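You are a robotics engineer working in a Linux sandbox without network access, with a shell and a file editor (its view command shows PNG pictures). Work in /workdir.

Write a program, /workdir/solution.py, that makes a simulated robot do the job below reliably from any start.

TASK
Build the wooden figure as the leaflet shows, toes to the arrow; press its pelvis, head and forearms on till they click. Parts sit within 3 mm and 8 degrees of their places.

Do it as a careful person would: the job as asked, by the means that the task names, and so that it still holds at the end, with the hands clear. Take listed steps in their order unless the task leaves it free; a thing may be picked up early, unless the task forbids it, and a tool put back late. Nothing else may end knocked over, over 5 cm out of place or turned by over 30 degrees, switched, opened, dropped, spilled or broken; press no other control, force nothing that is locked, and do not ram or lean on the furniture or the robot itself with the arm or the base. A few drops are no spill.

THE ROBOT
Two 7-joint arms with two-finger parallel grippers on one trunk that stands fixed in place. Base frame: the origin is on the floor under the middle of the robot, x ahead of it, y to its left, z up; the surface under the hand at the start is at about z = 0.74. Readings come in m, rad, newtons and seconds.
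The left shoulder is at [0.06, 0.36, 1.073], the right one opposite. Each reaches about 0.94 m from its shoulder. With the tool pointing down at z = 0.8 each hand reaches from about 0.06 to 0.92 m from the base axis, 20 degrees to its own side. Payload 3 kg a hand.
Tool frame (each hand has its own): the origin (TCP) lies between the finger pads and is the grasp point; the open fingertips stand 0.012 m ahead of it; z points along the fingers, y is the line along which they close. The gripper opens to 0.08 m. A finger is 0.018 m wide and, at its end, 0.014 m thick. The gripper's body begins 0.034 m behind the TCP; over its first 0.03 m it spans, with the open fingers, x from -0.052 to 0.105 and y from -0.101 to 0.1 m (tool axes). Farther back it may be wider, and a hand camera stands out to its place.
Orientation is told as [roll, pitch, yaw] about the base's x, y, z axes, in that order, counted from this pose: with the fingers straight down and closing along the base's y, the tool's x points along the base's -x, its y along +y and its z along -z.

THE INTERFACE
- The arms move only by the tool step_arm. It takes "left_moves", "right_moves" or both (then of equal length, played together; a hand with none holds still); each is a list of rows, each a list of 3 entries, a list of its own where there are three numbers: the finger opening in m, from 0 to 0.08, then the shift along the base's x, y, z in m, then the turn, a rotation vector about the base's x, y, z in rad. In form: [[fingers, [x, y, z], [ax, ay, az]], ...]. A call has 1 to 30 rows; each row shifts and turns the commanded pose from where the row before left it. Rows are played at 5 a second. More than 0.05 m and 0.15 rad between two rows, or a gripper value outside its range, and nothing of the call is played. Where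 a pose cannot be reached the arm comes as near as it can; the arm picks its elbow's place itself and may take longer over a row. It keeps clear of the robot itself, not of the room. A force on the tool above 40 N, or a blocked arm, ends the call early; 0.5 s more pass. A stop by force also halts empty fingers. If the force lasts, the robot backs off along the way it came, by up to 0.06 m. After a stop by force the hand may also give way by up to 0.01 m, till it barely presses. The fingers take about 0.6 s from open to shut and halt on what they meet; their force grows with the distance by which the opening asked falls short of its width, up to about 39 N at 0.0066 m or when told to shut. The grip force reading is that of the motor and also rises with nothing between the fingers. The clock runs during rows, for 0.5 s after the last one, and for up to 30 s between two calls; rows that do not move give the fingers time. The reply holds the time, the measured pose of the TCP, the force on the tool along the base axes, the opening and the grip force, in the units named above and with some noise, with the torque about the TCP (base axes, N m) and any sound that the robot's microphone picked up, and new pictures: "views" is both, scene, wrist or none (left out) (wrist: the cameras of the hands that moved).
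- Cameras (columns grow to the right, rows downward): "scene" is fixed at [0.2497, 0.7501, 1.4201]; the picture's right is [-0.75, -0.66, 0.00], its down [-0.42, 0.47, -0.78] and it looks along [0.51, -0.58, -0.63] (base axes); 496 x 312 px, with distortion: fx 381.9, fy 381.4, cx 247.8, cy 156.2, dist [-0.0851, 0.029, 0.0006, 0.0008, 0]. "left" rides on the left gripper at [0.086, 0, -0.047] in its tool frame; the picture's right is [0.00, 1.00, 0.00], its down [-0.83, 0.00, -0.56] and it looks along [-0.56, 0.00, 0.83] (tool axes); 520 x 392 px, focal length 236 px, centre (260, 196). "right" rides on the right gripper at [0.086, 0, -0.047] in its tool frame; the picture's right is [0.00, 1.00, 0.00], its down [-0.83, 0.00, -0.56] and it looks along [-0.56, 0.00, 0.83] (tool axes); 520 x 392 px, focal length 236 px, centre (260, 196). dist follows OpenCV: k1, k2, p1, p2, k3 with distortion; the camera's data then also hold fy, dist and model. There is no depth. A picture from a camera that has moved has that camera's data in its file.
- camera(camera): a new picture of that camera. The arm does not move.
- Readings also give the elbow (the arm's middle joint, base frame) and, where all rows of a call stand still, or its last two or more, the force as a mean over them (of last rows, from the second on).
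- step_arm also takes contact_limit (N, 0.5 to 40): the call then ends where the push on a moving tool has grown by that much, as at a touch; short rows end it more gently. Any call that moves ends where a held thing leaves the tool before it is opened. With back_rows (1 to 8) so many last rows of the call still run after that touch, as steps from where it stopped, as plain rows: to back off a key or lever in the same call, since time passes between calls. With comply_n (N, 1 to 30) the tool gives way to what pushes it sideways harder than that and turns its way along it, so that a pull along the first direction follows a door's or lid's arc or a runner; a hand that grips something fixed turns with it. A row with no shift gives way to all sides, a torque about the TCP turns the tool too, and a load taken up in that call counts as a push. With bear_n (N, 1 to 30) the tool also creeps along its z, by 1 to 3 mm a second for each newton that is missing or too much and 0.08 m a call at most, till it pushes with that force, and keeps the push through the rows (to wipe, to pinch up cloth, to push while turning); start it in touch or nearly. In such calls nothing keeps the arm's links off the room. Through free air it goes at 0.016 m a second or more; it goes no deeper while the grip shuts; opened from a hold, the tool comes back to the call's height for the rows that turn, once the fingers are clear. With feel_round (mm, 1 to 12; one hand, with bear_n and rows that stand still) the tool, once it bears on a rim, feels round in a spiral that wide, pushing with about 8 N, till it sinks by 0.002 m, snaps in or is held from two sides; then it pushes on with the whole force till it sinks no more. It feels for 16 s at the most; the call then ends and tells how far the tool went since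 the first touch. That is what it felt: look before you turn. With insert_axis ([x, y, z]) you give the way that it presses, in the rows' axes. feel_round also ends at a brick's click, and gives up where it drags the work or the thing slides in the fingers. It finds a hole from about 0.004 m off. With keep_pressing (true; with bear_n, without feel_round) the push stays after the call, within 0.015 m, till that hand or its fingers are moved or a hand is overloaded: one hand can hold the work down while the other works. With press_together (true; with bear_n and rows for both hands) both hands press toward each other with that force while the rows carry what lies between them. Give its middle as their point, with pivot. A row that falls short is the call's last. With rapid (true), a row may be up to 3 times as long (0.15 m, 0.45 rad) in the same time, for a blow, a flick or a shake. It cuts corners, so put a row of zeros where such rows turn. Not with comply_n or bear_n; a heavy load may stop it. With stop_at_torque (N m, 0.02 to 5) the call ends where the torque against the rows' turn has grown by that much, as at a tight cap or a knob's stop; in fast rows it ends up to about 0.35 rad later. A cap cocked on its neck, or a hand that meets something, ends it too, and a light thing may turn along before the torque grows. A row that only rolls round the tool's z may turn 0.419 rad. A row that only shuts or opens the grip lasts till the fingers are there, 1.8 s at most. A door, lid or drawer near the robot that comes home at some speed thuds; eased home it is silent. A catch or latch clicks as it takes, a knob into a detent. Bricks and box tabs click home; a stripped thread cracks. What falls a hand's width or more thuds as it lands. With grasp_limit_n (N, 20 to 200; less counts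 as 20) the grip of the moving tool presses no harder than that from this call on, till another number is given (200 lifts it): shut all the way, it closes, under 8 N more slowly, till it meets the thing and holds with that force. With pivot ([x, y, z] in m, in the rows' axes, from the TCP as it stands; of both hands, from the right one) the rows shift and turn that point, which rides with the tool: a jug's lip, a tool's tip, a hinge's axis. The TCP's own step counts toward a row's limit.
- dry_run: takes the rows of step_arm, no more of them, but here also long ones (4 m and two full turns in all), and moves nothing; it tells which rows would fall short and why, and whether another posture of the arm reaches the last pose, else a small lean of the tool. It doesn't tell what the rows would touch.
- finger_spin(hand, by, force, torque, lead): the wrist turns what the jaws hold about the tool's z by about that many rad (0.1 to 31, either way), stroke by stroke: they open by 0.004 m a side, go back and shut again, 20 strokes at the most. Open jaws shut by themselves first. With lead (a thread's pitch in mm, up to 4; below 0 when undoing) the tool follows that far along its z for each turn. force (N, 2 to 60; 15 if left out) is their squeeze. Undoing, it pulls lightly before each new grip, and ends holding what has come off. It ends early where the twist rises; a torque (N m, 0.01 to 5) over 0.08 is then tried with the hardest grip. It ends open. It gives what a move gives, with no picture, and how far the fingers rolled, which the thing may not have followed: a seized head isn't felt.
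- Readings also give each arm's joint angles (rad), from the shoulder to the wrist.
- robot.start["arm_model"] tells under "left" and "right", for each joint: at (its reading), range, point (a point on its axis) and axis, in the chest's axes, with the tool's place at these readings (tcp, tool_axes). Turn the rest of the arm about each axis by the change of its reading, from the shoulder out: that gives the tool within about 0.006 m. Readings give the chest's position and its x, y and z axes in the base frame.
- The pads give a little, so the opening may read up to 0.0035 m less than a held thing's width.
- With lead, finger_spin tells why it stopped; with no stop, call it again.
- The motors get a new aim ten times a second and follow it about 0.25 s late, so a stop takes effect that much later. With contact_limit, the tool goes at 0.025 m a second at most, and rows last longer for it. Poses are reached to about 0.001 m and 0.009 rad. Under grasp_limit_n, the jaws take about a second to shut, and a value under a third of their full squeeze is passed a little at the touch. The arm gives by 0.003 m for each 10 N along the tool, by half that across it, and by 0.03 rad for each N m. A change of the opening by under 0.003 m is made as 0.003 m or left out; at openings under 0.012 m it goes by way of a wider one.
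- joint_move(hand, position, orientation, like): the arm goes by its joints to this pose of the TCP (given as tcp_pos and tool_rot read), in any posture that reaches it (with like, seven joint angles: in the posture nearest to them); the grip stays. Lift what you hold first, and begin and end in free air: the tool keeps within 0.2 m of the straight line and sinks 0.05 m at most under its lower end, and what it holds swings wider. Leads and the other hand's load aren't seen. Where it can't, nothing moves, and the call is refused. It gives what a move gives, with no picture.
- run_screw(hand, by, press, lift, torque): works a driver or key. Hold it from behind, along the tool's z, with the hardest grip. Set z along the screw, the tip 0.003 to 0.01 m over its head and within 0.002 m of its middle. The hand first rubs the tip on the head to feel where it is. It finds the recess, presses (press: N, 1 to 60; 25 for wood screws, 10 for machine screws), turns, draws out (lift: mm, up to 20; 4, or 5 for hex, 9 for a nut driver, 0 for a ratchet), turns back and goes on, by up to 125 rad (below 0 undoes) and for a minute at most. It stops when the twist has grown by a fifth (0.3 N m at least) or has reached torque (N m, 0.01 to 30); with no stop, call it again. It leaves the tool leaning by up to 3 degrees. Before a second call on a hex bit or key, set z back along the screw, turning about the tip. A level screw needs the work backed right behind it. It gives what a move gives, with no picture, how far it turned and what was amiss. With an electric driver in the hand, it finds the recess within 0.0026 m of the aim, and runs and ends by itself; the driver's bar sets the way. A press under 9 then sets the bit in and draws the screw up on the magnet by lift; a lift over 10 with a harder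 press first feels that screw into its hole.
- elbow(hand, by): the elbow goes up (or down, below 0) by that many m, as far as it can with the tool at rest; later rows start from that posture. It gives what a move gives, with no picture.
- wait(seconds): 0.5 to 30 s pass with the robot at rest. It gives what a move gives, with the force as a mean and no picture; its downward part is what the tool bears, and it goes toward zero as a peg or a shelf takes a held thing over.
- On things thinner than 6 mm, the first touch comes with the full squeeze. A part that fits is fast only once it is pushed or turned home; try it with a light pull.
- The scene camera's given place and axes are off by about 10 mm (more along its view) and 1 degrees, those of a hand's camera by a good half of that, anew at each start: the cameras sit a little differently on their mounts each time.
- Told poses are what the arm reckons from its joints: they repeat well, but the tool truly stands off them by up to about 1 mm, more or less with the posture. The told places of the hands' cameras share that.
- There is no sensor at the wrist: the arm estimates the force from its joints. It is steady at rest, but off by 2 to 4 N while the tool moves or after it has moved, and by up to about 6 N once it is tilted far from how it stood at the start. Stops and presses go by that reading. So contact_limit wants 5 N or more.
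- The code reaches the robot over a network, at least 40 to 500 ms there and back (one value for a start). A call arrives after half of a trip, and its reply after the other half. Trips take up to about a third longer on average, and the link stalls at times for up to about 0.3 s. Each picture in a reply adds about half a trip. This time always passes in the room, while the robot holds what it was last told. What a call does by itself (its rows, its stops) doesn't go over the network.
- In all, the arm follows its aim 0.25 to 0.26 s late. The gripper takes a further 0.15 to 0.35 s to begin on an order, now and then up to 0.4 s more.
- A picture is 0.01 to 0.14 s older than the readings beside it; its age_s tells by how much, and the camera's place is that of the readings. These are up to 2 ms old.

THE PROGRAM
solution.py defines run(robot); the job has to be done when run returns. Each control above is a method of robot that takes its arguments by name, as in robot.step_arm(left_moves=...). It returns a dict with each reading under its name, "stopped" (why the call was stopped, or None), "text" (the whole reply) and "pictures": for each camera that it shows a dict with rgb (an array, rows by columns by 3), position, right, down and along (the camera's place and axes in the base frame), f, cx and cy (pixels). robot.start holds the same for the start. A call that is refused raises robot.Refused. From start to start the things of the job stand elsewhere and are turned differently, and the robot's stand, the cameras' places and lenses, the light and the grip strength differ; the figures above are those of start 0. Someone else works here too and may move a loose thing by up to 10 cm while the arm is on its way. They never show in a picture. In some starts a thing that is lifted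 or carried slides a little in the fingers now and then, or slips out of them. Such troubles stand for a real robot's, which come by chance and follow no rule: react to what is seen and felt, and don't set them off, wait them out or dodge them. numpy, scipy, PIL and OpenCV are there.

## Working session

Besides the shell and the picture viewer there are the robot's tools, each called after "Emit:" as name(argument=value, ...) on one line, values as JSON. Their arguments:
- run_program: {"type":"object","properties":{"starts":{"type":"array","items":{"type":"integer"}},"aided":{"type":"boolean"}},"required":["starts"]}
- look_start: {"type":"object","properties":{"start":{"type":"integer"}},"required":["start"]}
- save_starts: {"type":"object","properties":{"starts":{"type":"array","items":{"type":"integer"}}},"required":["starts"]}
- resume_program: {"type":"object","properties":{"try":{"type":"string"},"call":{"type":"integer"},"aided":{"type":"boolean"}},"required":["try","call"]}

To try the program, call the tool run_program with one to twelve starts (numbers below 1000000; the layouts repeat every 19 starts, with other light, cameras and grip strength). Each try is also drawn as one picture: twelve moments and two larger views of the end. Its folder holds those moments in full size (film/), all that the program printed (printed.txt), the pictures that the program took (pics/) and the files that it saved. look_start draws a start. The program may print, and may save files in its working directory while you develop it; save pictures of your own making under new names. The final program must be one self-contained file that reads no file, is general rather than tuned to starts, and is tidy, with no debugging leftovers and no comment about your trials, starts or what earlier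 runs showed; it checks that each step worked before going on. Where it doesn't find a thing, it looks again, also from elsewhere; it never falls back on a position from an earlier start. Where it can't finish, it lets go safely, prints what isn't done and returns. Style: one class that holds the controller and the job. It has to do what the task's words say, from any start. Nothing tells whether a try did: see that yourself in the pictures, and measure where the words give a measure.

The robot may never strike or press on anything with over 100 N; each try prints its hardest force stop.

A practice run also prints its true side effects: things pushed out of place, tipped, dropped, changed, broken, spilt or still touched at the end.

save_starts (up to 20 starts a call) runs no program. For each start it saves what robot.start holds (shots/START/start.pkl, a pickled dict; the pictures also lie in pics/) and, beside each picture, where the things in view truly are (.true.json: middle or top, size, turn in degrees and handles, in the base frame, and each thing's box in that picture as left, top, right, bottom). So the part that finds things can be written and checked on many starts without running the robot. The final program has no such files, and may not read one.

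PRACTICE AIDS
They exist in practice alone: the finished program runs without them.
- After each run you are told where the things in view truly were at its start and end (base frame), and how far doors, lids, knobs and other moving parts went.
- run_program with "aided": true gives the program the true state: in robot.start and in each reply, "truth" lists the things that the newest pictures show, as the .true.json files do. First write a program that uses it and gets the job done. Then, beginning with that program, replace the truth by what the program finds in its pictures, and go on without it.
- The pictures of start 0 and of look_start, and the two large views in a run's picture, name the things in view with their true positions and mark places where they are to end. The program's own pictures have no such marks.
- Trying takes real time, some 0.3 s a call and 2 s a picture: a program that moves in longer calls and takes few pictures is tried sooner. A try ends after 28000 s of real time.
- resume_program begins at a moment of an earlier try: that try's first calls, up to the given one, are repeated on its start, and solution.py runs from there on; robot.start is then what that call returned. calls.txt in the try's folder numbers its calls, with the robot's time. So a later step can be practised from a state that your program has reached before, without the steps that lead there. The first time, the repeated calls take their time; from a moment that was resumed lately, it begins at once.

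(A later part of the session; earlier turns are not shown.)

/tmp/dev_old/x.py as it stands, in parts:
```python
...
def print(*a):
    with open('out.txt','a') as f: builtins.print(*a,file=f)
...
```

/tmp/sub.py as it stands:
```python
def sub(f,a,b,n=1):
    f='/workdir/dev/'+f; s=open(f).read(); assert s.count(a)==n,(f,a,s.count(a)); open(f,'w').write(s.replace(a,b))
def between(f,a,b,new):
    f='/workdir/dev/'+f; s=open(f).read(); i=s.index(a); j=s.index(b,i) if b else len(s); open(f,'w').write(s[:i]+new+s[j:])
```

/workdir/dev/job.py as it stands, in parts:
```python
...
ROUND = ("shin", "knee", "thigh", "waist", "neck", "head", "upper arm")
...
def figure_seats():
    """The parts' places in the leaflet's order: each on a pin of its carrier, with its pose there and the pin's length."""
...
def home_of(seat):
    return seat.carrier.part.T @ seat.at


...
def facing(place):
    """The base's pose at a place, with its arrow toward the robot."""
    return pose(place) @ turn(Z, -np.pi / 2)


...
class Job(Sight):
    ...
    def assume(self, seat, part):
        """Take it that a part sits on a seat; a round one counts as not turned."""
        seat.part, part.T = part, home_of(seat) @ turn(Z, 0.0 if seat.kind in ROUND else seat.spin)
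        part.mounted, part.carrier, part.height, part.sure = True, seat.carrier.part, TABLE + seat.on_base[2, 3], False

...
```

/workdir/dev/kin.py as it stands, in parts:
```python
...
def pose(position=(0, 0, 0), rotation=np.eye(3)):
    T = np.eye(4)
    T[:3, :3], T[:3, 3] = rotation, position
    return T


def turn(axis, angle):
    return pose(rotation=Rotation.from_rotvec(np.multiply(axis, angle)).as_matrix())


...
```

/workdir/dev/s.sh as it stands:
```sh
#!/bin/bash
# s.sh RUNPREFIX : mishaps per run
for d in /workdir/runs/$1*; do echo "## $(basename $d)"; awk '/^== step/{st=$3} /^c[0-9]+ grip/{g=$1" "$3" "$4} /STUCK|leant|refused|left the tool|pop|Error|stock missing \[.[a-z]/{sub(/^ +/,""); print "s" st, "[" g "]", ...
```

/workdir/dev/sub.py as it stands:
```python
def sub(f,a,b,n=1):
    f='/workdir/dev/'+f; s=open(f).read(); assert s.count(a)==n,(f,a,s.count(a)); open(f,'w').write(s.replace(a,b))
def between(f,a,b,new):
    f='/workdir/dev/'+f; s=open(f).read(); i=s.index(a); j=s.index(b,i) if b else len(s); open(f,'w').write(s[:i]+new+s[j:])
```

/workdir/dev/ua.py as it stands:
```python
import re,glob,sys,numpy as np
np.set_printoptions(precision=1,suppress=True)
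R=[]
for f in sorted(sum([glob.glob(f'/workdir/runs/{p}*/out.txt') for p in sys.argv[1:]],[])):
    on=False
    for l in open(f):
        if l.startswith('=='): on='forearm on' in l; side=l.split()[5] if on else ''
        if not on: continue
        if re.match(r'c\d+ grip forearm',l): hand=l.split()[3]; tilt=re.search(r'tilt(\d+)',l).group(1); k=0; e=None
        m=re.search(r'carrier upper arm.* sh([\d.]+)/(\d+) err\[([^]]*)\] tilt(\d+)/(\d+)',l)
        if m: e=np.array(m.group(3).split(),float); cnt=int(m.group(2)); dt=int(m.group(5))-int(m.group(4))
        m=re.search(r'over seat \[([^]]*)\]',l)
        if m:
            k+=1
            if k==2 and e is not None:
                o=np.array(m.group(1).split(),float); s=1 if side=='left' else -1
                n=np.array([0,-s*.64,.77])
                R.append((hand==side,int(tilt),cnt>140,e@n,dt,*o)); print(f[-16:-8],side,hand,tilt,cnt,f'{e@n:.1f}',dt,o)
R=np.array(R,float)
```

```bash
cd /workdir/dev; export OPENBLAS_NUM_THREADS=1; python3 - <<'EOF'
from sub import *
sub('job.py','''        """Take it that a part sits on a seat; a round one counts as not turned."""
        seat.part, part.T = part, home_of(seat) @ turn(Z, 0.0 if seat.kind in ROUND else seat.spin)
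''','''        """Take it that a part sits on a seat; a round one counts as not turned, and an upper arm sags by its play on the pin."""
        sag = pose(seat.pin / 2 * Z) @ turn(Y, 0.03 * (seat.kind == "upper arm")) @ pose(-seat.pin / 2 * Z)
        seat.part, part.T = part, home_of(seat) @ sag @ turn(Z, 0.0 if seat.kind in ROUND else seat.spin)
''')
EOF
python3 - <<'EOF'
from job import *
s=figure_seats()
for h in ('left','right'):
    T=facing(np.array([.6,0,.74]))@s[h+' upper arm'].on_base
    print(h,T[:3,2].round(3),(T@turn(Y,0.03))[:3,2].round(3))
EOF
grep -n "def turn" -A5 kin.py
```

```text
left [-0.     0.766  0.643] [-0.     0.785  0.62 ]
right [ 0.    -0.766  0.643] [ 0.    -0.785  0.62 ]
19:def turn(axis, angle):
20-    return pose(rotation=Rotation.from_rotvec(np.multiply(axis, angle)).as_matrix())
21-
22-
23-def frame(position, z, x):
24-    """The pose at position with the given z axis and its x axis as near to x as it can be."""
```

Emit:
run_program(starts=[106,107,118,119,120,121,122,123], aided=true)

```text
start 106: the program ran to its end; ended at 1191 s after 480 calls; force stops 0; side effects: none; picture: runs/047_start106/film.png
truly, at the start (base frame, m): figure base middle [0.672, -0.025, 0.832], turned 104.0 degrees; figure foot middle [0.523, 0.238, 0.747], turned 148.0 degrees; figure shin middle [0.666, 0.444, 0.769], turned 161.0 degrees; knee ball middle [0.76, 0.119, 0.747], turned 38.0 degrees; figure thigh middle [0.606, 0.376, 0.769], turned -17.0 degrees; figure foot middle [0.8, 0.033, 0.747], turned 75.0 degrees; figure shin middle [0.589, 0.206, 0.769], turned -43.0 degrees; knee ball middle [0.554, 0.166, 0.747], turned 175.0 degrees; figure thigh middle [0.64, 0.171, 0.769], turned 154.0 degrees; waist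 ball middle [0.891, -0.34, 0.748], turned -111.0 degrees; figure chest middle [0.929, -0.125, 0.77], turned -163.0 degrees; figure neck middle [0.797, -0.424, 0.746], turned -125.0 degrees; upper arm middle [0.851, -0.039, 0.77], turned -153.0 degrees; upper arm middle [0.619, -0.16, 0.778], turned 6.0 degrees; figure pelvis middle [0.686, -0.479, 0.75], turned -74.0 degrees; figure head middle [0.541, -0.314, 0.753], turned 131.0 degrees
truly, at the end (base frame, m): figure base middle [0.603, 0.0, 0.832], turned -90.0 degrees; figure foot middle [0.59, -0.014, 0.769], turned -89.0 degrees; figure shin middle [0.602, 0.014, 0.806], turned 139.0 degrees; knee ball middle [0.603, -0.014, 0.842], turned 9.0 degrees; figure thigh middle [0.603, 0.014, 0.878], turned -37.0 degrees; figure foot middle [0.59, 0.013, 0.769], turned -89.0 degrees; figure shin middle [0.603, -0.014, 0.806], turned -14.0 degrees; knee ball middle [0.603, 0.014, 0.842], turned 156.0 degrees; figure thigh middle [0.602, -0.014, 0.878], turned 118.0 degrees; waist ball middle [0.603, 0.0, 0.948], turned -122.0 degrees; figure chest middle [0.603, 0.0, 0.986], turned -89.0 degrees; figure neck middle [0.602, 0.0, 1.014], turned -128.0 degrees; upper arm middle [0.602, 0.059, 1.022], turned -173.0 degrees; upper arm middle [0.604, -0.06, 1.022], turned -102.0 degrees; figure pelvis middle [0.603, 0.0, 0.971], turned 90.0 degrees; figure head middle [0.603, 0.0, 1.041], turned -96.0 degrees
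The figure is built.
done 480 186 1190.9

start 107: the program ran to its end; ended at 1864 s after 672 calls; force stops 0; side effects: none; picture: runs/047_start107/film.png
truly, at the start (base frame, m): figure base middle [0.719, 0.022, 0.832], turned 176.0 degrees; figure foot middle [0.643, 0.231, 0.747], turned 7.0 degrees; figure shin middle [0.845, 0.032, 0.769], turned -146.0 degrees; knee ball middle [0.723, 0.131, 0.747], turned 161.0 degrees; figure thigh middle [0.639, 0.166, 0.769], turned 137.0 degrees; figure foot middle [0.773, 0.436, 0.747], turned 20.0 degrees; figure shin middle [0.533, 0.235, 0.769], turned 154.0 degrees; knee ball middle [0.598, 0.301, 0.747], turned -24.0 degrees; figure thigh middle [0.61, 0.063, 0.769], turned 98.0 degrees; waist ball middle [0.665, -0.423, 0.748], turned -64.0 degrees; figure chest middle [0.861, -0.041, 0.77], turned 12.0 degrees; figure neck middle [0.568, -0.019, 0.746], turned 50.0 degrees; upper arm middle [0.747, -0.242, 0.778], turned 153.0 degrees; upper arm middle [0.864, -0.15, 0.77], turned 46.0 degrees; figure pelvis middle [0.784, -0.461, 0.75], turned 112.0 degrees; figure head middle [0.62, -0.12, 0.753], turned 157.0 degrees
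truly, at the end (base frame, m): figure base middle [0.604, -0.001, 0.832], turned -90.0 degrees; figure foot middle [0.592, -0.015, 0.769], turned -88.0 degrees; figure shin middle [0.604, -0.015, 0.806], turned 172.0 degrees; knee ball middle [0.604, -0.015, 0.842], turned -168.0 degrees; figure thigh middle [0.604, -0.015, 0.878], turned 117.0 degrees; figure foot middle [0.592, 0.012, 0.769], turned -89.0 degrees; figure shin middle [0.604, 0.013, 0.806], turned -173.0 degrees; knee ball middle [0.604, 0.013, 0.842], turned -11.0 degrees; figure thigh middle [0.604, 0.013, 0.878], turned 114.0 degrees; waist ball middle [0.604, -0.001, 0.948], turned -49.0 degrees; figure chest middle [0.604, -0.001, 0.986], turned 91.0 degrees; figure neck middle [0.604, -0.001, 1.014], turned 93.0 degrees; upper arm middle [0.604, -0.06, 1.022], turned 103.0 degrees; upper arm middle [0.603, 0.058, 1.022], turned 142.0 degrees; figure pelvis middle [0.604, -0.001, 0.971], turned 90.0 degrees; figure head middle [0.604, -0.001, 1.041], turned 162.0 degrees
The figure is built.
done 672 269 1863.5

start 118: the program ran to its end; ended at 1529 s after 654 calls; force stops 0; side effects: none; picture: runs/047_start118/film.png
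truly, at the start (base frame, m): figure base middle [0.733, -0.073, 0.832], turned -157.0 degrees; figure foot middle [0.641, 0.233, 0.747], turned 23.0 degrees; figure shin middle [0.636, 0.339, 0.769], turned -13.0 degrees; knee ball middle [0.647, 0.134, 0.747], turned -93.0 degrees; figure thigh middle [0.583, 0.173, 0.769], turned -46.0 degrees; figure foot middle [0.576, 0.346, 0.747], turned -115.0 degrees; figure shin middle [0.614, 0.002, 0.769], turned 44.0 degrees; knee ball middle [0.543, -0.036, 0.747], turned -171.0 degrees; figure thigh middle [0.597, 0.048, 0.769], turned 88.0 degrees; waist ball middle [0.715, 0.065, 0.748], turned 159.0 degrees; figure chest middle [0.922, -0.382, 0.77], turned 3.0 degrees; figure neck middle [0.544, -0.38, 0.746], turned -78.0 degrees; upper arm middle [0.731, -0.482, 0.77], turned 78.0 degrees; upper arm middle [0.887, -0.302, 0.77], turned 82.0 degrees; figure pelvis middle [0.883, 0.016, 0.75], turned 152.0 degrees; figure head middle [0.85, -0.335, 0.754], turned 140.0 degrees
truly, at the end (base frame, m): figure base middle [0.635, 0.0, 0.832], turned -91.0 degrees; figure foot middle [0.623, 0.015, 0.769], turned -93.0 degrees; figure shin middle [0.635, 0.014, 0.806], turned -48.0 degrees; knee ball middle [0.635, 0.014, 0.842], turned -95.0 degrees; figure thigh middle [0.635, -0.014, 0.878], turned -82.0 degrees; figure foot middle [0.622, -0.014, 0.769], turned -91.0 degrees; figure shin middle [0.635, -0.014, 0.806], turned -1.0 degrees; knee ball middle [0.635, -0.014, 0.842], turned -134.0 degrees; figure thigh middle [0.635, 0.014, 0.878], turned 18.0 degrees; waist ball middle [0.634, 0.0, 0.948], turned 83.0 degrees; figure chest middle [0.635, 0.0, 0.986], turned 90.0 degrees; figure neck middle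 [0.634, 0.0, 1.014], turned -45.0 degrees; upper arm middle [0.635, -0.059, 1.022], turned 26.0 degrees; figure pelvis middle [0.635, 0.0, 0.971], turned 90.0 degrees; figure head middle [0.636, 0.001, 1.041], turned 44.0 degrees; figure forearm middle [0.635, -0.104, 1.056], turned -90.0 degrees
The figure is built.
done 654 261 1529.3

start 119: the program ran to its end; ended at 1414 s after 608 calls; force stops 0; side effects: none; picture: runs/047_start119/film.png
truly, at the start (base frame, m): figure base middle [0.707, -0.039, 0.832], turned -74.0 degrees; figure foot middle [0.569, -0.111, 0.747], turned -177.0 degrees; figure shin middle [0.852, -0.026, 0.769], turned 178.0 degrees; knee ball middle [0.644, 0.079, 0.747], turned 31.0 degrees; figure thigh middle [0.551, 0.073, 0.769], turned 132.0 degrees; figure foot middle [0.622, 0.169, 0.747], turned -160.0 degrees; figure shin middle [0.564, 0.124, 0.769], turned -179.0 degrees; knee ball middle [0.528, 0.337, 0.747], turned -96.0 degrees; figure thigh middle [0.744, 0.214, 0.777], turned 103.0 degrees; waist ball middle [0.709, -0.422, 0.756], turned -53.0 degrees; figure chest middle [0.912, -0.133, 0.77], turned 141.0 degrees; figure neck middle [0.819, -0.219, 0.754], turned -47.0 degrees; upper arm middle [0.789, -0.151, 0.77], turned 157.0 degrees; upper arm middle [0.864, -0.225, 0.77], turned -58.0 degrees; figure pelvis middle [0.783, -0.211, 0.757], turned 163.0 degrees; figure head middle [0.554, -0.219, 0.753], turned 54.0 degrees
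truly, at the end (base frame, m): figure base middle [0.605, -0.01, 0.832], turned -90.0 degrees; figure foot middle [0.593, 0.004, 0.769], turned -92.0 degrees; figure shin middle [0.605, -0.024, 0.806], turned -126.0 degrees; knee ball middle [0.605, -0.024, 0.842], turned 39.0 degrees; figure thigh middle [0.605, 0.004, 0.878], turned 147.0 degrees; figure foot middle [0.593, -0.023, 0.769], turned -91.0 degrees; figure shin middle [0.605, 0.004, 0.806], turned 178.0 degrees; knee ball middle [0.605, 0.004, 0.842], turned -153.0 degrees; figure thigh middle [0.605, -0.023, 0.878], turned 99.0 degrees; waist ball middle [0.605, -0.01, 0.948], turned -42.0 degrees; figure chest middle [0.605, -0.01, 0.986], turned 92.0 degrees; figure neck middle [0.605, -0.01, 1.014], turned -11.0 degrees; upper arm middle [0.607, -0.069, 1.022], turned 61.0 degrees; figure pelvis middle [0.605, -0.01, 0.971], turned 91.0 degrees; figure forearm middle [0.608, -0.114, 1.057], turned -88.0 degrees
The figure is built.
done 608 229 1413.9

start 120: the program ran to its end; ended at 3571 s after 1396 calls; force stops 0; side effects: none; picture: runs/047_start120/film.png
truly, at the start (base frame, m): figure base middle [0.72, 0.047, 0.832], turned -166.0 degrees; figure foot middle [0.531, 0.48, 0.747], turned 34.0 degrees; figure shin middle [0.607, 0.25, 0.769], turned 40.0 degrees; knee ball middle [0.774, 0.235, 0.755], turned 39.0 degrees; figure thigh middle [0.671, 0.163, 0.769], turned 31.0 degrees; figure foot middle [0.616, 0.375, 0.747], turned -84.0 degrees; figure shin middle [0.666, 0.238, 0.769], turned 71.0 degrees; knee ball middle [0.847, 0.058, 0.747], turned -143.0 degrees; figure thigh middle [0.828, 0.263, 0.777], turned 118.0 degrees; waist ball middle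 [0.694, -0.213, 0.756], turned 57.0 degrees; figure chest middle [0.749, -0.414, 0.77], turned -142.0 degrees; figure neck middle [0.856, -0.214, 0.746], turned 144.0 degrees; upper arm middle [0.547, -0.189, 0.77], turned -44.0 degrees; upper arm middle [0.598, -0.035, 0.77], turned 83.0 degrees; figure pelvis middle [0.601, -0.438, 0.75], turned -42.0 degrees; figure head middle [0.846, -0.032, 0.753], turned -148.0 degrees
truly, at the end (base frame, m): figure base middle [0.602, -0.002, 0.832], turned -90.0 degrees; figure foot middle [0.589, -0.016, 0.769], turned -89.0 degrees; figure shin middle [0.602, 0.012, 0.806], turned 35.0 degrees; knee ball middle [0.602, 0.012, 0.842], turned -2.0 degrees; figure thigh middle [0.602, -0.017, 0.878], turned 38.0 degrees; figure foot middle [0.59, 0.012, 0.769], turned -94.0 degrees; figure shin middle [0.602, -0.016, 0.806], turned 95.0 degrees; knee ball middle [0.602, -0.016, 0.842], turned -26.0 degrees; figure thigh middle [0.602, 0.012, 0.878], turned 122.0 degrees; waist ball middle [0.602, -0.002, 0.948], turned 98.0 degrees; figure chest middle [0.602, -0.003, 0.986], turned -91.0 degrees; figure neck middle [0.602, -0.002, 1.014], turned -138.0 degrees; upper arm middle [0.603, 0.057, 1.022], turned -8.0 degrees; upper arm middle [0.601, -0.062, 1.022], turned 3.0 degrees; figure pelvis middle [0.602, -0.002, 0.971], turned 89.0 degrees; figure head middle [0.602, -0.003, 1.041], turned 125.0 degrees
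The figure is built.
done 1396 592 3571.1

start 121: the program ran to its end; ended at 1594 s after 586 calls; force stops 0; side effects: none; picture: runs/047_start121/film.png
truly, at the start (base frame, m): figure base middle [0.73, 0.02, 0.832], turned -90.0 degrees; figure foot middle [0.605, 0.202, 0.747], turned 94.0 degrees; figure shin middle [0.882, -0.013, 0.769], turned -130.0 degrees; knee ball middle [0.837, 0.127, 0.747], turned -27.0 degrees; figure thigh middle [0.568, 0.442, 0.769], turned 132.0 degrees; figure foot middle [0.605, 0.105, 0.747], turned -145.0 degrees; figure shin middle [0.574, -0.117, 0.769], turned 61.0 degrees; knee ball middle [0.57, 0.16, 0.747], turned 163.0 degrees; figure thigh middle [0.66, 0.149, 0.769], turned 171.0 degrees; waist ball middle [0.692, -0.112, 0.748], turned 177.0 degrees; figure chest middle [0.546, -0.361, 0.77], turned 98.0 degrees; figure neck middle [0.872, -0.094, 0.746], turned -129.0 degrees; upper arm middle [0.542, -0.232, 0.77], turned 150.0 degrees; upper arm middle [0.538, -0.062, 0.77], turned 47.0 degrees; figure pelvis middle [0.62, -0.015, 0.75], turned -1.0 degrees; figure head middle [0.685, -0.173, 0.761], turned -12.0 degrees
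truly, at the end (base frame, m): figure base middle [0.623, -0.021, 0.832], turned -90.0 degrees; figure foot middle [0.611, -0.007, 0.769], turned -91.0 degrees; figure shin middle [0.623, -0.035, 0.806], turned -68.0 degrees; knee ball middle [0.623, -0.035, 0.842], turned -12.0 degrees; figure thigh middle [0.624, -0.007, 0.878], turned 73.0 degrees; figure foot middle [0.611, -0.035, 0.769], turned -88.0 degrees; figure shin middle [0.623, -0.007, 0.806], turned 66.0 degrees; knee ball middle [0.624, -0.007, 0.842], turned 177.0 degrees; figure thigh middle [0.624, -0.035, 0.878], turned 178.0 degrees; waist ball middle [0.624, -0.021, 0.948], turned 177.0 degrees; figure chest middle [0.624, -0.021, 0.986], turned 90.0 degrees; figure neck middle [0.623, -0.021, 1.014], turned -129.0 degrees; upper arm middle [0.624, -0.08, 1.022], turned 74.0 degrees; upper arm middle [0.623, 0.039, 1.022], turned 74.0 degrees; figure pelvis middle [0.623, -0.021, 0.971], turned 90.0 degrees; figure head middle [0.624, -0.021, 1.041], turned 141.0 degrees
The figure is built.
done 586 227 1593.9

start 122: the program ran to its end; ended at 1186 s after 497 calls; force stops 1, the hardest at 40 N; side effects: none; picture: runs/047_start122/film.png
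truly, at the start (base frame, m): figure base middle [0.849, -0.052, 0.832], turned 81.0 degrees; figure foot middle [0.83, 0.377, 0.747], turned -76.0 degrees; figure shin middle [0.786, 0.168, 0.777], turned -18.0 degrees; knee ball middle [0.603, 0.353, 0.747], turned -105.0 degrees; figure thigh middle [0.551, 0.314, 0.769], turned 165.0 degrees; figure foot middle [0.552, 0.204, 0.747], turned 172.0 degrees; figure shin middle [0.632, 0.012, 0.769], turned -112.0 degrees; knee ball middle [0.598, 0.151, 0.747], turned -73.0 degrees; figure thigh middle [0.629, 0.087, 0.769], turned -135.0 degrees; waist ball middle [0.707, -0.095, 0.748], turned -87.0 degrees; figure chest middle [0.733, -0.389, 0.778], turned -108.0 degrees; figure neck middle [0.523, -0.236, 0.746], turned 86.0 degrees; upper arm middle [0.753, -0.152, 0.748], turned -3.0 degrees; upper arm middle [0.58, -0.372, 0.77], turned 23.0 degrees; figure pelvis middle [0.613, -0.135, 0.752], turned -163.0 degrees; figure head middle [0.549, -0.091, 0.753], turned 41.0 degrees
truly, at the end (base frame, m): figure base middle [0.604, 0.029, 0.832], turned -90.0 degrees; figure foot middle [0.591, 0.043, 0.769], turned -88.0 degrees; figure shin middle [0.604, 0.016, 0.806], turned -47.0 degrees; knee ball middle [0.604, 0.043, 0.842], turned -118.0 degrees; figure thigh middle [0.604, 0.043, 0.878], turned 146.0 degrees; figure foot middle [0.591, 0.016, 0.769], turned -92.0 degrees; figure shin middle [0.604, 0.043, 0.806], turned -86.0 degrees; knee ball middle [0.604, 0.016, 0.842], turned -60.0 degrees; figure thigh middle [0.604, 0.015, 0.878], turned -149.0 degrees; waist ball middle [0.604, 0.029, 0.948], turned -83.0 degrees; figure chest middle [0.604, 0.03, 0.986], turned -90.0 degrees; upper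 arm middle [0.604, -0.03, 1.022], turned -76.0 degrees; figure pelvis middle [0.604, 0.029, 0.971], turned 89.0 degrees; figure head middle [0.604, 0.029, 1.041], turned 109.0 degrees; figure forearm middle [0.604, -0.074, 1.056], turned -92.0 degrees
The figure is built.
done 497 192 1185.6

start 123: the program ran to its end; ended at 1339 s after 551 calls; force stops 0; side effects: none; picture: runs/047_start123/film.png
truly, at the start (base frame, m): figure base middle [0.867, 0.023, 0.832], turned 179.0 degrees; figure foot middle [0.756, 0.115, 0.747], turned 122.0 degrees; figure shin middle [0.778, 0.205, 0.769], turned 14.0 degrees; knee ball middle [0.618, 0.293, 0.747], turned -162.0 degrees; figure thigh middle [0.563, 0.376, 0.769], turned -1.0 degrees; figure foot middle [0.713, 0.186, 0.747], turned -7.0 degrees; figure shin middle [0.746, 0.344, 0.777], turned -133.0 degrees; knee ball middle [0.575, 0.33, 0.747], turned -42.0 degrees; figure thigh middle [0.674, 0.518, 0.769], turned 131.0 degrees; waist ball middle [0.675, 0.085, 0.748], turned 35.0 degrees; figure chest middle [0.888, -0.163, 0.77], turned 175.0 degrees; figure neck middle [0.608, 0.034, 0.746], turned 70.0 degrees; upper arm middle [0.535, -0.23, 0.77], turned 167.0 degrees; upper arm middle [0.636, -0.389, 0.77], turned 124.0 degrees; figure pelvis middle [0.727, -0.011, 0.75], turned 25.0 degrees; figure head middle [0.76, -0.271, 0.761], turned -66.0 degrees
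truly, at the end (base frame, m): figure base middle [0.584, -0.003, 0.832], turned -92.0 degrees; figure foot middle [0.573, 0.012, 0.769], turned -94.0 degrees; figure shin middle [0.584, -0.017, 0.806], turned -33.0 degrees; knee ball middle [0.584, -0.017, 0.842], turned -171.0 degrees; figure thigh middle [0.584, -0.017, 0.878], turned -59.0 degrees; figure foot middle [0.572, -0.017, 0.769], turned -90.0 degrees; figure shin middle [0.585, 0.011, 0.806], turned -153.0 degrees; knee ball middle [0.585, 0.011, 0.842], turned -37.0 degrees; figure thigh middle [0.585, 0.011, 0.878], turned 87.0 degrees; waist ball middle [0.585, -0.003, 0.948], turned 41.0 degrees; figure chest middle [0.585, -0.003, 0.986], turned -91.0 degrees; figure neck middle [0.584, -0.003, 1.014], turned 44.0 degrees; upper arm middle [0.586, 0.056, 1.022], turned -145.0 degrees; upper arm middle [0.583, -0.063, 1.022], turned 73.0 degrees; figure pelvis middle [0.584, -0.003, 0.971], turned 88.0 degrees; figure head middle [0.584, -0.003, 1.041], turned 107.0 degrees
The figure is built.
done 551 217 1339.2
```

```bash
cd /workdir/dev; ./s.sh 047 130 40; python3 ua.py 047 | sort -k4,4n -k5,5n | awk '{printf "%s%s", $0, (NR%2?"   ||   ":"\n")}'
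```

```text
## 047_start106
## 047_start107
1 s2 [c80 foot left] the base is not where it was @ lose
1 s19 [c507 head right] the head can't be brought to its place in this grip @ way_to
## 047_start118
1 s16 [c319 waist left] c328 step_arm lim=None row 6 : the held thing left the tool; the commanded pose is now the me [] l F[ 2.9 0.
1 s16 [c319 waist left] the hand was stopped on its way @ look
1 s17 [c388 chest right] c396 step_arm lim=None row 5 : the held thing left the tool; the commanded pose is now the me [] r F[-1.2 0
1 s17 [c388 chest right] the hand was stopped on its way @ look
1 s22 [c511 upper arm] c523 joint_move lim=None stopped : the held thing left the tool; the commanded pose is now the ['heard: thud,
1 s22 [c511 upper arm] the arm was stopped on its way @ follow
## 047_start119
3 s1 [c64 chest right] something is in the way under the chest @ put_down
1 s1 [c64 chest right] the chest didn't stay where it was put @ lose
1 s4 [c209 foot left] the foot lies otherwise than it seemed @ grip
1 s14 [c378 pelvis right] the pelvis can't be brought to its place in this grip @ way_to
## 047_start120
1 s4 [c103 foot left] the foot is not where it was @ lose
1 s19 [c449 forearm right] no head can be taken @ fetch
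1 s19 [c567 forearm right] no head can be taken @ fetch
1 s19 [c685 forearm right] no head can be taken @ fetch
1 s19 [c803 forearm right] no head can be taken @ fetch
1 s19 [c922 forearm right] no head can be taken @ fetch
1 s19 [c1040 forearm right] no head can be taken @ fetch
1 s19 [c1158 forearm right] no head can be taken @ fetch
## 047_start121
1 s1 [c64 base right] the base is not where it was @ lose
## 047_start122
1 s16 [c304 waist right] the fingers didn't close on the waist @ grip
## 047_start123
1 s11 [c230 thigh left] the thigh has slid too far in the fingers @ check_grip
1 s25 [c444 forearm right] the forearm can't be brought to its place in this grip @ way_to
start120 left right 0 59 -0.2 0 [ 0.1 -0.9  3.1]   ||   start119 left right 0 60 2.1 0 [ 0.8 -0.5  2.3]
start123 left right 0 61 -0.6 0 [ 0.3 -0.3  3.2]   ||   start107 right right 0 62 -0.7 0 [0.4 0.1 6.2]
start118 left right 0 63 0.9 0 [ 0.9 -0.1  3.5]   ||   start122 right right 0 63 -0.4 0 [ 0.6 -0.2  2.9]
start121 right right 0 65 -0.4 0 [ 0.4 -0.3  2.8]   ||   start106 left right 0 66 0.6 0 [-0.4  0.3  3.2]
start121 left left 27 56 -1.2 0 [0.  0.5 3.3]   ||   start107 left left 27 58 -0.4 1 [-0.1  0.3  3.8]
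start118 right right 38 159 0.3 0 [ 0.1 -0.4  3.1]   ||   start106 right right 38 162 -0.5 0 [ 0.5 -0.7  3.4]
start119 right right 38 163 0.1 0 [ 0.5 -0.   3.3]   ||   start120 right right 49 44 2.0 1 [ 0.2 -0.4  3.5]
start122 left right 49 45 1.0 0 [0.5 0.2 3.8]   ||   start123 right left 49 135 -0.2 0 [-0.4 -0.8  8.5]
```

```bash
cd /workdir/runs; awk '/== step 19/{p=1} /== step 20/{p=0} p' 047_start120/out.txt | grep -v "carrier\|see \|grip [a-z]* d" | cut -c1-140 | awk 'NR<=22 || NR>96'
```

```text
== step 19 put the head on c379 t893.1 real962
c379 grip forearm right at[ 640.1 -240.1  748.8] tilt0 w8+16 cost0.9
   put forearm at[ 683.8 -180.2  748.5] z1.00 sh1.00/54
c393 grip forearm right at[ 683.8 -180.2  748.5] tilt0 w8+16 cost0.9
   c404 step_arm lim=6 row 5 :  changed by as much as was asked; the commanded pose now lies  [] r F[-1.2  0.8  1.6] p[ 682.8 -179.5  804.3]
   put forearm at[ 683.1 -179.8  748.5] z1.00 sh1.00/54
c407 grip forearm right at[ 683.1 -179.8  748.5] tilt0 w8+16 cost0.9
   put forearm at[ 683.6 -179.6  748.5] z1.00 sh1.00/54
c421 grip forearm right at[ 683.6 -179.6  748.5] tilt0 w8+16 cost0.9
   c432 step_arm lim=6 row 5 :  changed by as much as was asked; the commanded pose now lies  [] r F[-1.5 -0.7  2. ] p[ 684.6 -180.1  804.1]
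   put forearm at[ 684.  -179.8  748.2] z1.00 sh1.00/54
c435 grip forearm right at[ 684.  -179.8  748.2] tilt0 w8+16 cost0.9
   c446 step_arm lim=6 row 5 :  changed by as much as was asked; the commanded pose now lies  [] r F[-2.2 -0.8  1.9] p[ 684.  -179.5  804.4]
   put forearm at[ 683.6 -179.7  748.3] z1.00 sh1.00/54
c449 grip forearm right at[ 683.6 -179.7  748.3] tilt0 w8+16 cost0.9
   put forearm at[ 684.  -179.4  748.5] z1.00 sh1.00/54
!! STUCK no head can be taken @ fetch
v208 stock missing [] lying ['head']
c497 grip forearm right at[ 684.4 -179.6  749. ] tilt15 w8+16 cost1.3
   put forearm at[ 684.8 -180.8  748.7] z1.00 sh1.00/45
c511 grip forearm right at[ 684.8 -180.8  748.7] tilt15 w8+16 cost1.3
   put forearm at[ 683.9 -180.7  748.7] z1.00 sh0.98/46
   put forearm at[ 685.  -179.8  748.8] z1.00 sh1.00/54
c1130 grip forearm right at[ 685.  -179.8  748.8] tilt0 w8+16 cost1.0
   put forearm at[ 684.9 -179.7  748.8] z1.00 sh1.00/55
c1144 grip forearm right at[ 684.9 -179.7  748.8] tilt0 w8+16 cost0.9
   put forearm at[ 683.8 -180.5  748.8] z1.00 sh1.00/55
c1158 grip forearm right at[ 683.8 -180.5  748.8] tilt0 w8+16 cost0.9
   put forearm at[ 685.  -179.8  748.8] z1.00 sh1.00/55
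!! STUCK no head can be taken @ fetch
v520 stock missing [] lying ['head']
c1206 grip forearm right at[ 684.2 -180.   749.3] tilt15 w8+16 cost1.6
   put forearm at[ 684.3 -180.1  749. ] z1.00 sh0.95/66
c1222 grip forearm right at[ 684.3 -180.1  749. ] tilt0 w8+16 cost1.6
   put forearm at[ 759.9 -179.4  748.4] z1.00 sh1.00/54
c1236 grip forearm right at[ 759.9 -179.4  748.4] tilt0 w8+16 cost1.2
   put forearm at[ 759.  -179.7  748.6] z1.00 sh1.00/54
c1250 grip head right at[859.9 -47.5 753.1] tilt49 w41+16 cost11.7
   put head at[ 565.1 -406.1  753.9] z-0.01 sh1.00/61
c1268 grip head right at[ 565.1 -406.1  753.9] tilt0 w29+16 cost0.2
   v549 c1284 over seat [ 0.4 -0.1 17.2] pin14 F[ 1.5 -2.7  1.7]
   v550 c1286 over seat [-0.8 -1.4  8.5] pin14 F[ 0.2 -3.2  2.5]
   v550 c1286 over seat [-0.8 -1.4  8.5] pin14 F[ 0.2 -3.2  2.5]
   c1288 step_arm lim=12 None [] r F[-0.6 -3.  10.8] p[ 601.9   -1.9 1047. ]
   c1289 step_arm lim=10.202184317996462 None ['heard: snap'] r F[-1.5 -4.9 17.3] p[ 602.1   -1.7 1041.7]
   v551 sits head True d[ 0.9 -0.5  1. ] sh1.00/49 w0.97 err[-0.7  1.5 -0. ] tilt0/1 yaw89/126
```

```bash
cd /workdir/runs; awk '/== step 1 /{p=1} /== step 2 /{p=0} p' 047_start119/out.txt | cut -c1-170 | head -50; grep "^c[0-9]* grip\|put [a-z ]* at\|STUCK\|== step 1[6-9]\|== step 2[0-9]" 047_start107/out.txt | cut -c1-100 | tail -48
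```

```text
== step 1 stand the base in reach c34 t59.8 real152
c34 grip foot left at[ 569.5 -123.5  740.6] tilt0 w18+16 cost2.6
   v17 see foot d[ 0.5  0.2 -2.1] sh0.99/206 err[ 0.3  0.1 -0.9] tilt0/0 yaw-177/-177
   v18 grip foot d[-0.   0.3 -0.6] a[-0.  -0.1  0.1] sh1.00/91 err[ 0.1  0.1 -0.9] tilt0/0 yaw-177/-177
   put foot at[585.8 249.  739.1] z1.00 sh1.00/103
c50 grip base left at[706.9 -39.3 739.2] tilt0 w32+16 cost0.2
   v23 carrier base d[-0.3  0.1 -0.1] a[ 0.  -0.1  0.2] sh1.00/825 err[-0.5 -0.3 -0.9] tilt0/0 yaw-74/-74
   v24 grip base d[-0.4  0.7  1.9] a[-0.2  0.1  0.1] sh0.98/446 err[ 0.3  0.2 -2.8] tilt0/0 yaw-74/-74
   put base at[733.5  39.8 738.2] z1.00 sh0.99/397
c64 grip chest right at[ 912.1 -132.7  740. ] tilt38 w5+16 cost6.4
   v29 see chest d[ 1.  -1.1  0.8] sh0.79/228 err[ 1.1 -0.8  0.6] tilt0/0 yaw-39/141
   v30 grip chest d[ 0.3 -0.2  0.9] a[-0.   0.1  0. ] sh1.00/69 err[ 2.  -1.9  1. ] tilt0/1 yaw-38/141
   v31 grip chest d[10.9 -1.3 -5. ] a[-0.7 19.5  1.3] sh0.38/118 err[-0.7 -8.2 -0.3] tilt20/8 yaw90/-96
   c79 step_arm lim=8 row 13 :  changed by as much as was asked; the commanded pose now lies [] r F[-0.1 -2.5  1.1] p[ 532.4 -378.5  795.3]
!! STUCK something is in the way under the chest @ put_down
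   c81 step_arm lim=20 None [] r F[-0.6 -1.5 -0.8] p[ 532.6 -378.3  823.2]
   v32 grip chest d[-0.   0.1 -0.1] a[-0.1 -0.   0.1] sh0.61/81 err[-0.7 -7.   5.8] tilt57/41 yaw89/-99
   c86 step_arm lim=8 row 9 :  changed by as much as was asked; the commanded pose now lies  [] r F[-1.3  0.3  1.1] p[ 549.9 -480.2  829.6]
!! STUCK something is in the way under the chest @ put_down
   c88 step_arm lim=20 None [] r F[-1.6  0.3 -2.4] p[ 549.  -480.9  856.8]
   v33 grip chest d[-0.   0.2 -0.2] a[-0.  -0.2  0.1] sh0.61/69 err[0.9 7.  4.9] tilt57/41 yaw-91/81
   c95 step_arm lim=8 row 9 :  changed by as much as was asked; the commanded pose now lies  [] r F[-1.9 -0.6  1.6] p[ 669.7 -224.2  837.7]
!! STUCK something is in the way under the chest @ put_down
   c97 step_arm lim=20 None [] r F[-0.9 -0.7 -1.5] p[ 669.1 -225.4  865. ]
   v34 grip chest d[-0.1 -0.3  4.3] a[-2.1  0.7  2.9] sh0.40/109 err[0.4 3.3 2. ] tilt58/44 yaw-90/79
   c102 step_arm lim=6 row 6 :  changed by as much as was asked; the commanded pose now lies  [] r F[-1.   0.   0.7] p[ 761.4 -344.3  838.1]
!! STUCK the chest didn't stay where it was put @ lose
v53 stock missing [] lying ['pelvis', 'chest', 'head']
c139 grip base left at[733.2  40.  739.5] tilt0 w32+16 cost0.1
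   v54 carrier base d[ 0.3 -0.2 -1.2] a[-0.2 -0.1  0.1] sh0.99/820 err[-0.2 -0.2 -1.8] tilt0/0 yaw-90/-90
   v55 grip base d[-0.5  0.4  0.7] a[ 0. -0.  0.] sh0.98/445 err[ 0.  -0.2 -2.9] tilt0/0 yaw-90/-90
   put base at[604.8  -9.7 738.8] z1.00 sh1.00/399
c64 grip base left at[719.1  22.4 740.2] tilt0 w32+16 cost0.1
   put base at[604.1  -1.4 739.8] z1.00 sh1.00/374
c80 grip foot left at[769.5 447.8 740.3] tilt0 w18+16 cost1.1
!! STUCK the base is not where it was @ lose
   put foot at[556.4 142.6 739.9] z1.00 sh0.99/92
c135 grip base left at[695.3  19.3 740.5] tilt0 w32+16 cost0.1
   put base at[604.1  -1.  739.6] z1.00 sh1.00/373
c150 grip foot right at[555.9 142.9 740.6] tilt0 w18+16 cost1.3
c188 grip thigh left at[639.2 301.4 740.1] tilt0 w24+16 cost1.8
   put thigh at[563.4 375.  740.3] z1.00 sh1.00/78
c204 grip foot left at[642.2 243.3 740.5] tilt49 w18+8 cost4.9
   put foot at[542.3 142.9 740.3] z1.00 sh0.88/84
c223 grip foot left at[542.3 142.9 740.3] tilt0 w18+16 cost1.0
c261 grip shin left at[533.6 234.8 740. ] tilt0 w20+16 cost-0.1
c279 grip shin left at[845.5  31.9 740.5] tilt27 w20+16 cost0.9
c297 grip knee left at[599.1 300.7 739.8] tilt0 w18+16 cost0.8
c314 grip knee left at[723.4 131.6 740.3] tilt0 w18+16 cost1.0
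c333 grip thigh left at[563.4 375.  740.3] tilt0 w24+16 cost-0.1
c351 grip thigh left at[639.8 165.2 740.2] tilt0 w24+16 cost0.1
c381 grip pelvis right at[ 725.2 -484.7  757.2] tilt0 w52+16 cost1.5
== step 16 put the waist on c406 t1141.5 real1166
c406 grip waist right at[ 665.1 -422.7  741.2] tilt0 w26+16 cost0.9
== step 17 put the chest on c452 t1259.6 real1251
c452 grip chest right at[861.5 -41.  741. ] tilt38 w5+16 cost5.2
   put chest at[ 532.4 -148.5  739.6] z1.00 sh0.98/159
c470 grip chest right at[ 532.4 -148.5  739.6] tilt0 w32+16 cost0.8
== step 18 put the neck on c488 t1357.2 real1320
c488 grip neck right at[ 533.8 -224.9  740.6] tilt0 w17+16 cost0.8
== step 19 put the head on c507 t1407.5 real1354
c507 grip head right at[ 627.2 -101.7  753.1] tilt15 w29+16 cost0.7
!! STUCK the head can't be brought to its place in this grip @ way_to
   put head at[ 582.3 -200.4  756.2] z-0.05 sh0.98/84
c523 grip head left at[ 582.3 -200.4  756.2] tilt0 w29+16 cost1.4
== step 20 press the clicking parts home c546 t1506.6 real1428
== step 21 put the left upper arm on c546 t1506.6 real1428
c546 grip upper arm right at[ 863.8 -150.2  740.5] tilt27 w17+16 cost0.7
== step 22 put the right upper arm on c567 t1570.2 real1474
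c567 grip upper arm right at[ 747.2 -242.4  749. ] tilt0 w17+16 cost0.2
== step 23 put the left forearm on c586 t1622.2 real1512
c586 grip forearm left at[ 639.8 -290.3  749.2] tilt27 w12+16 cost3.4
== step 24 press the clicking parts home c608 t1694.8 real1566
== step 25 put the right forearm on c608 t1694.8 real1566
c608 grip forearm right at[ 639.8 -350.4  749.2] tilt0 w8+16 cost-0.1
== step 26 press the clicking parts home c634 t1764.7 real1621
== step 27 see that the figure stands whole c634 t1764.7 real1621
== step 28 turn the left foot to the arrow c639 t1778.8 real1627
== step 29 turn the right foot to the arrow c645 t1793.5 real1632
c656 grip forearm left at[ 606.2   74.4 1035.8] tilt49 w8+16 cost0.1
```

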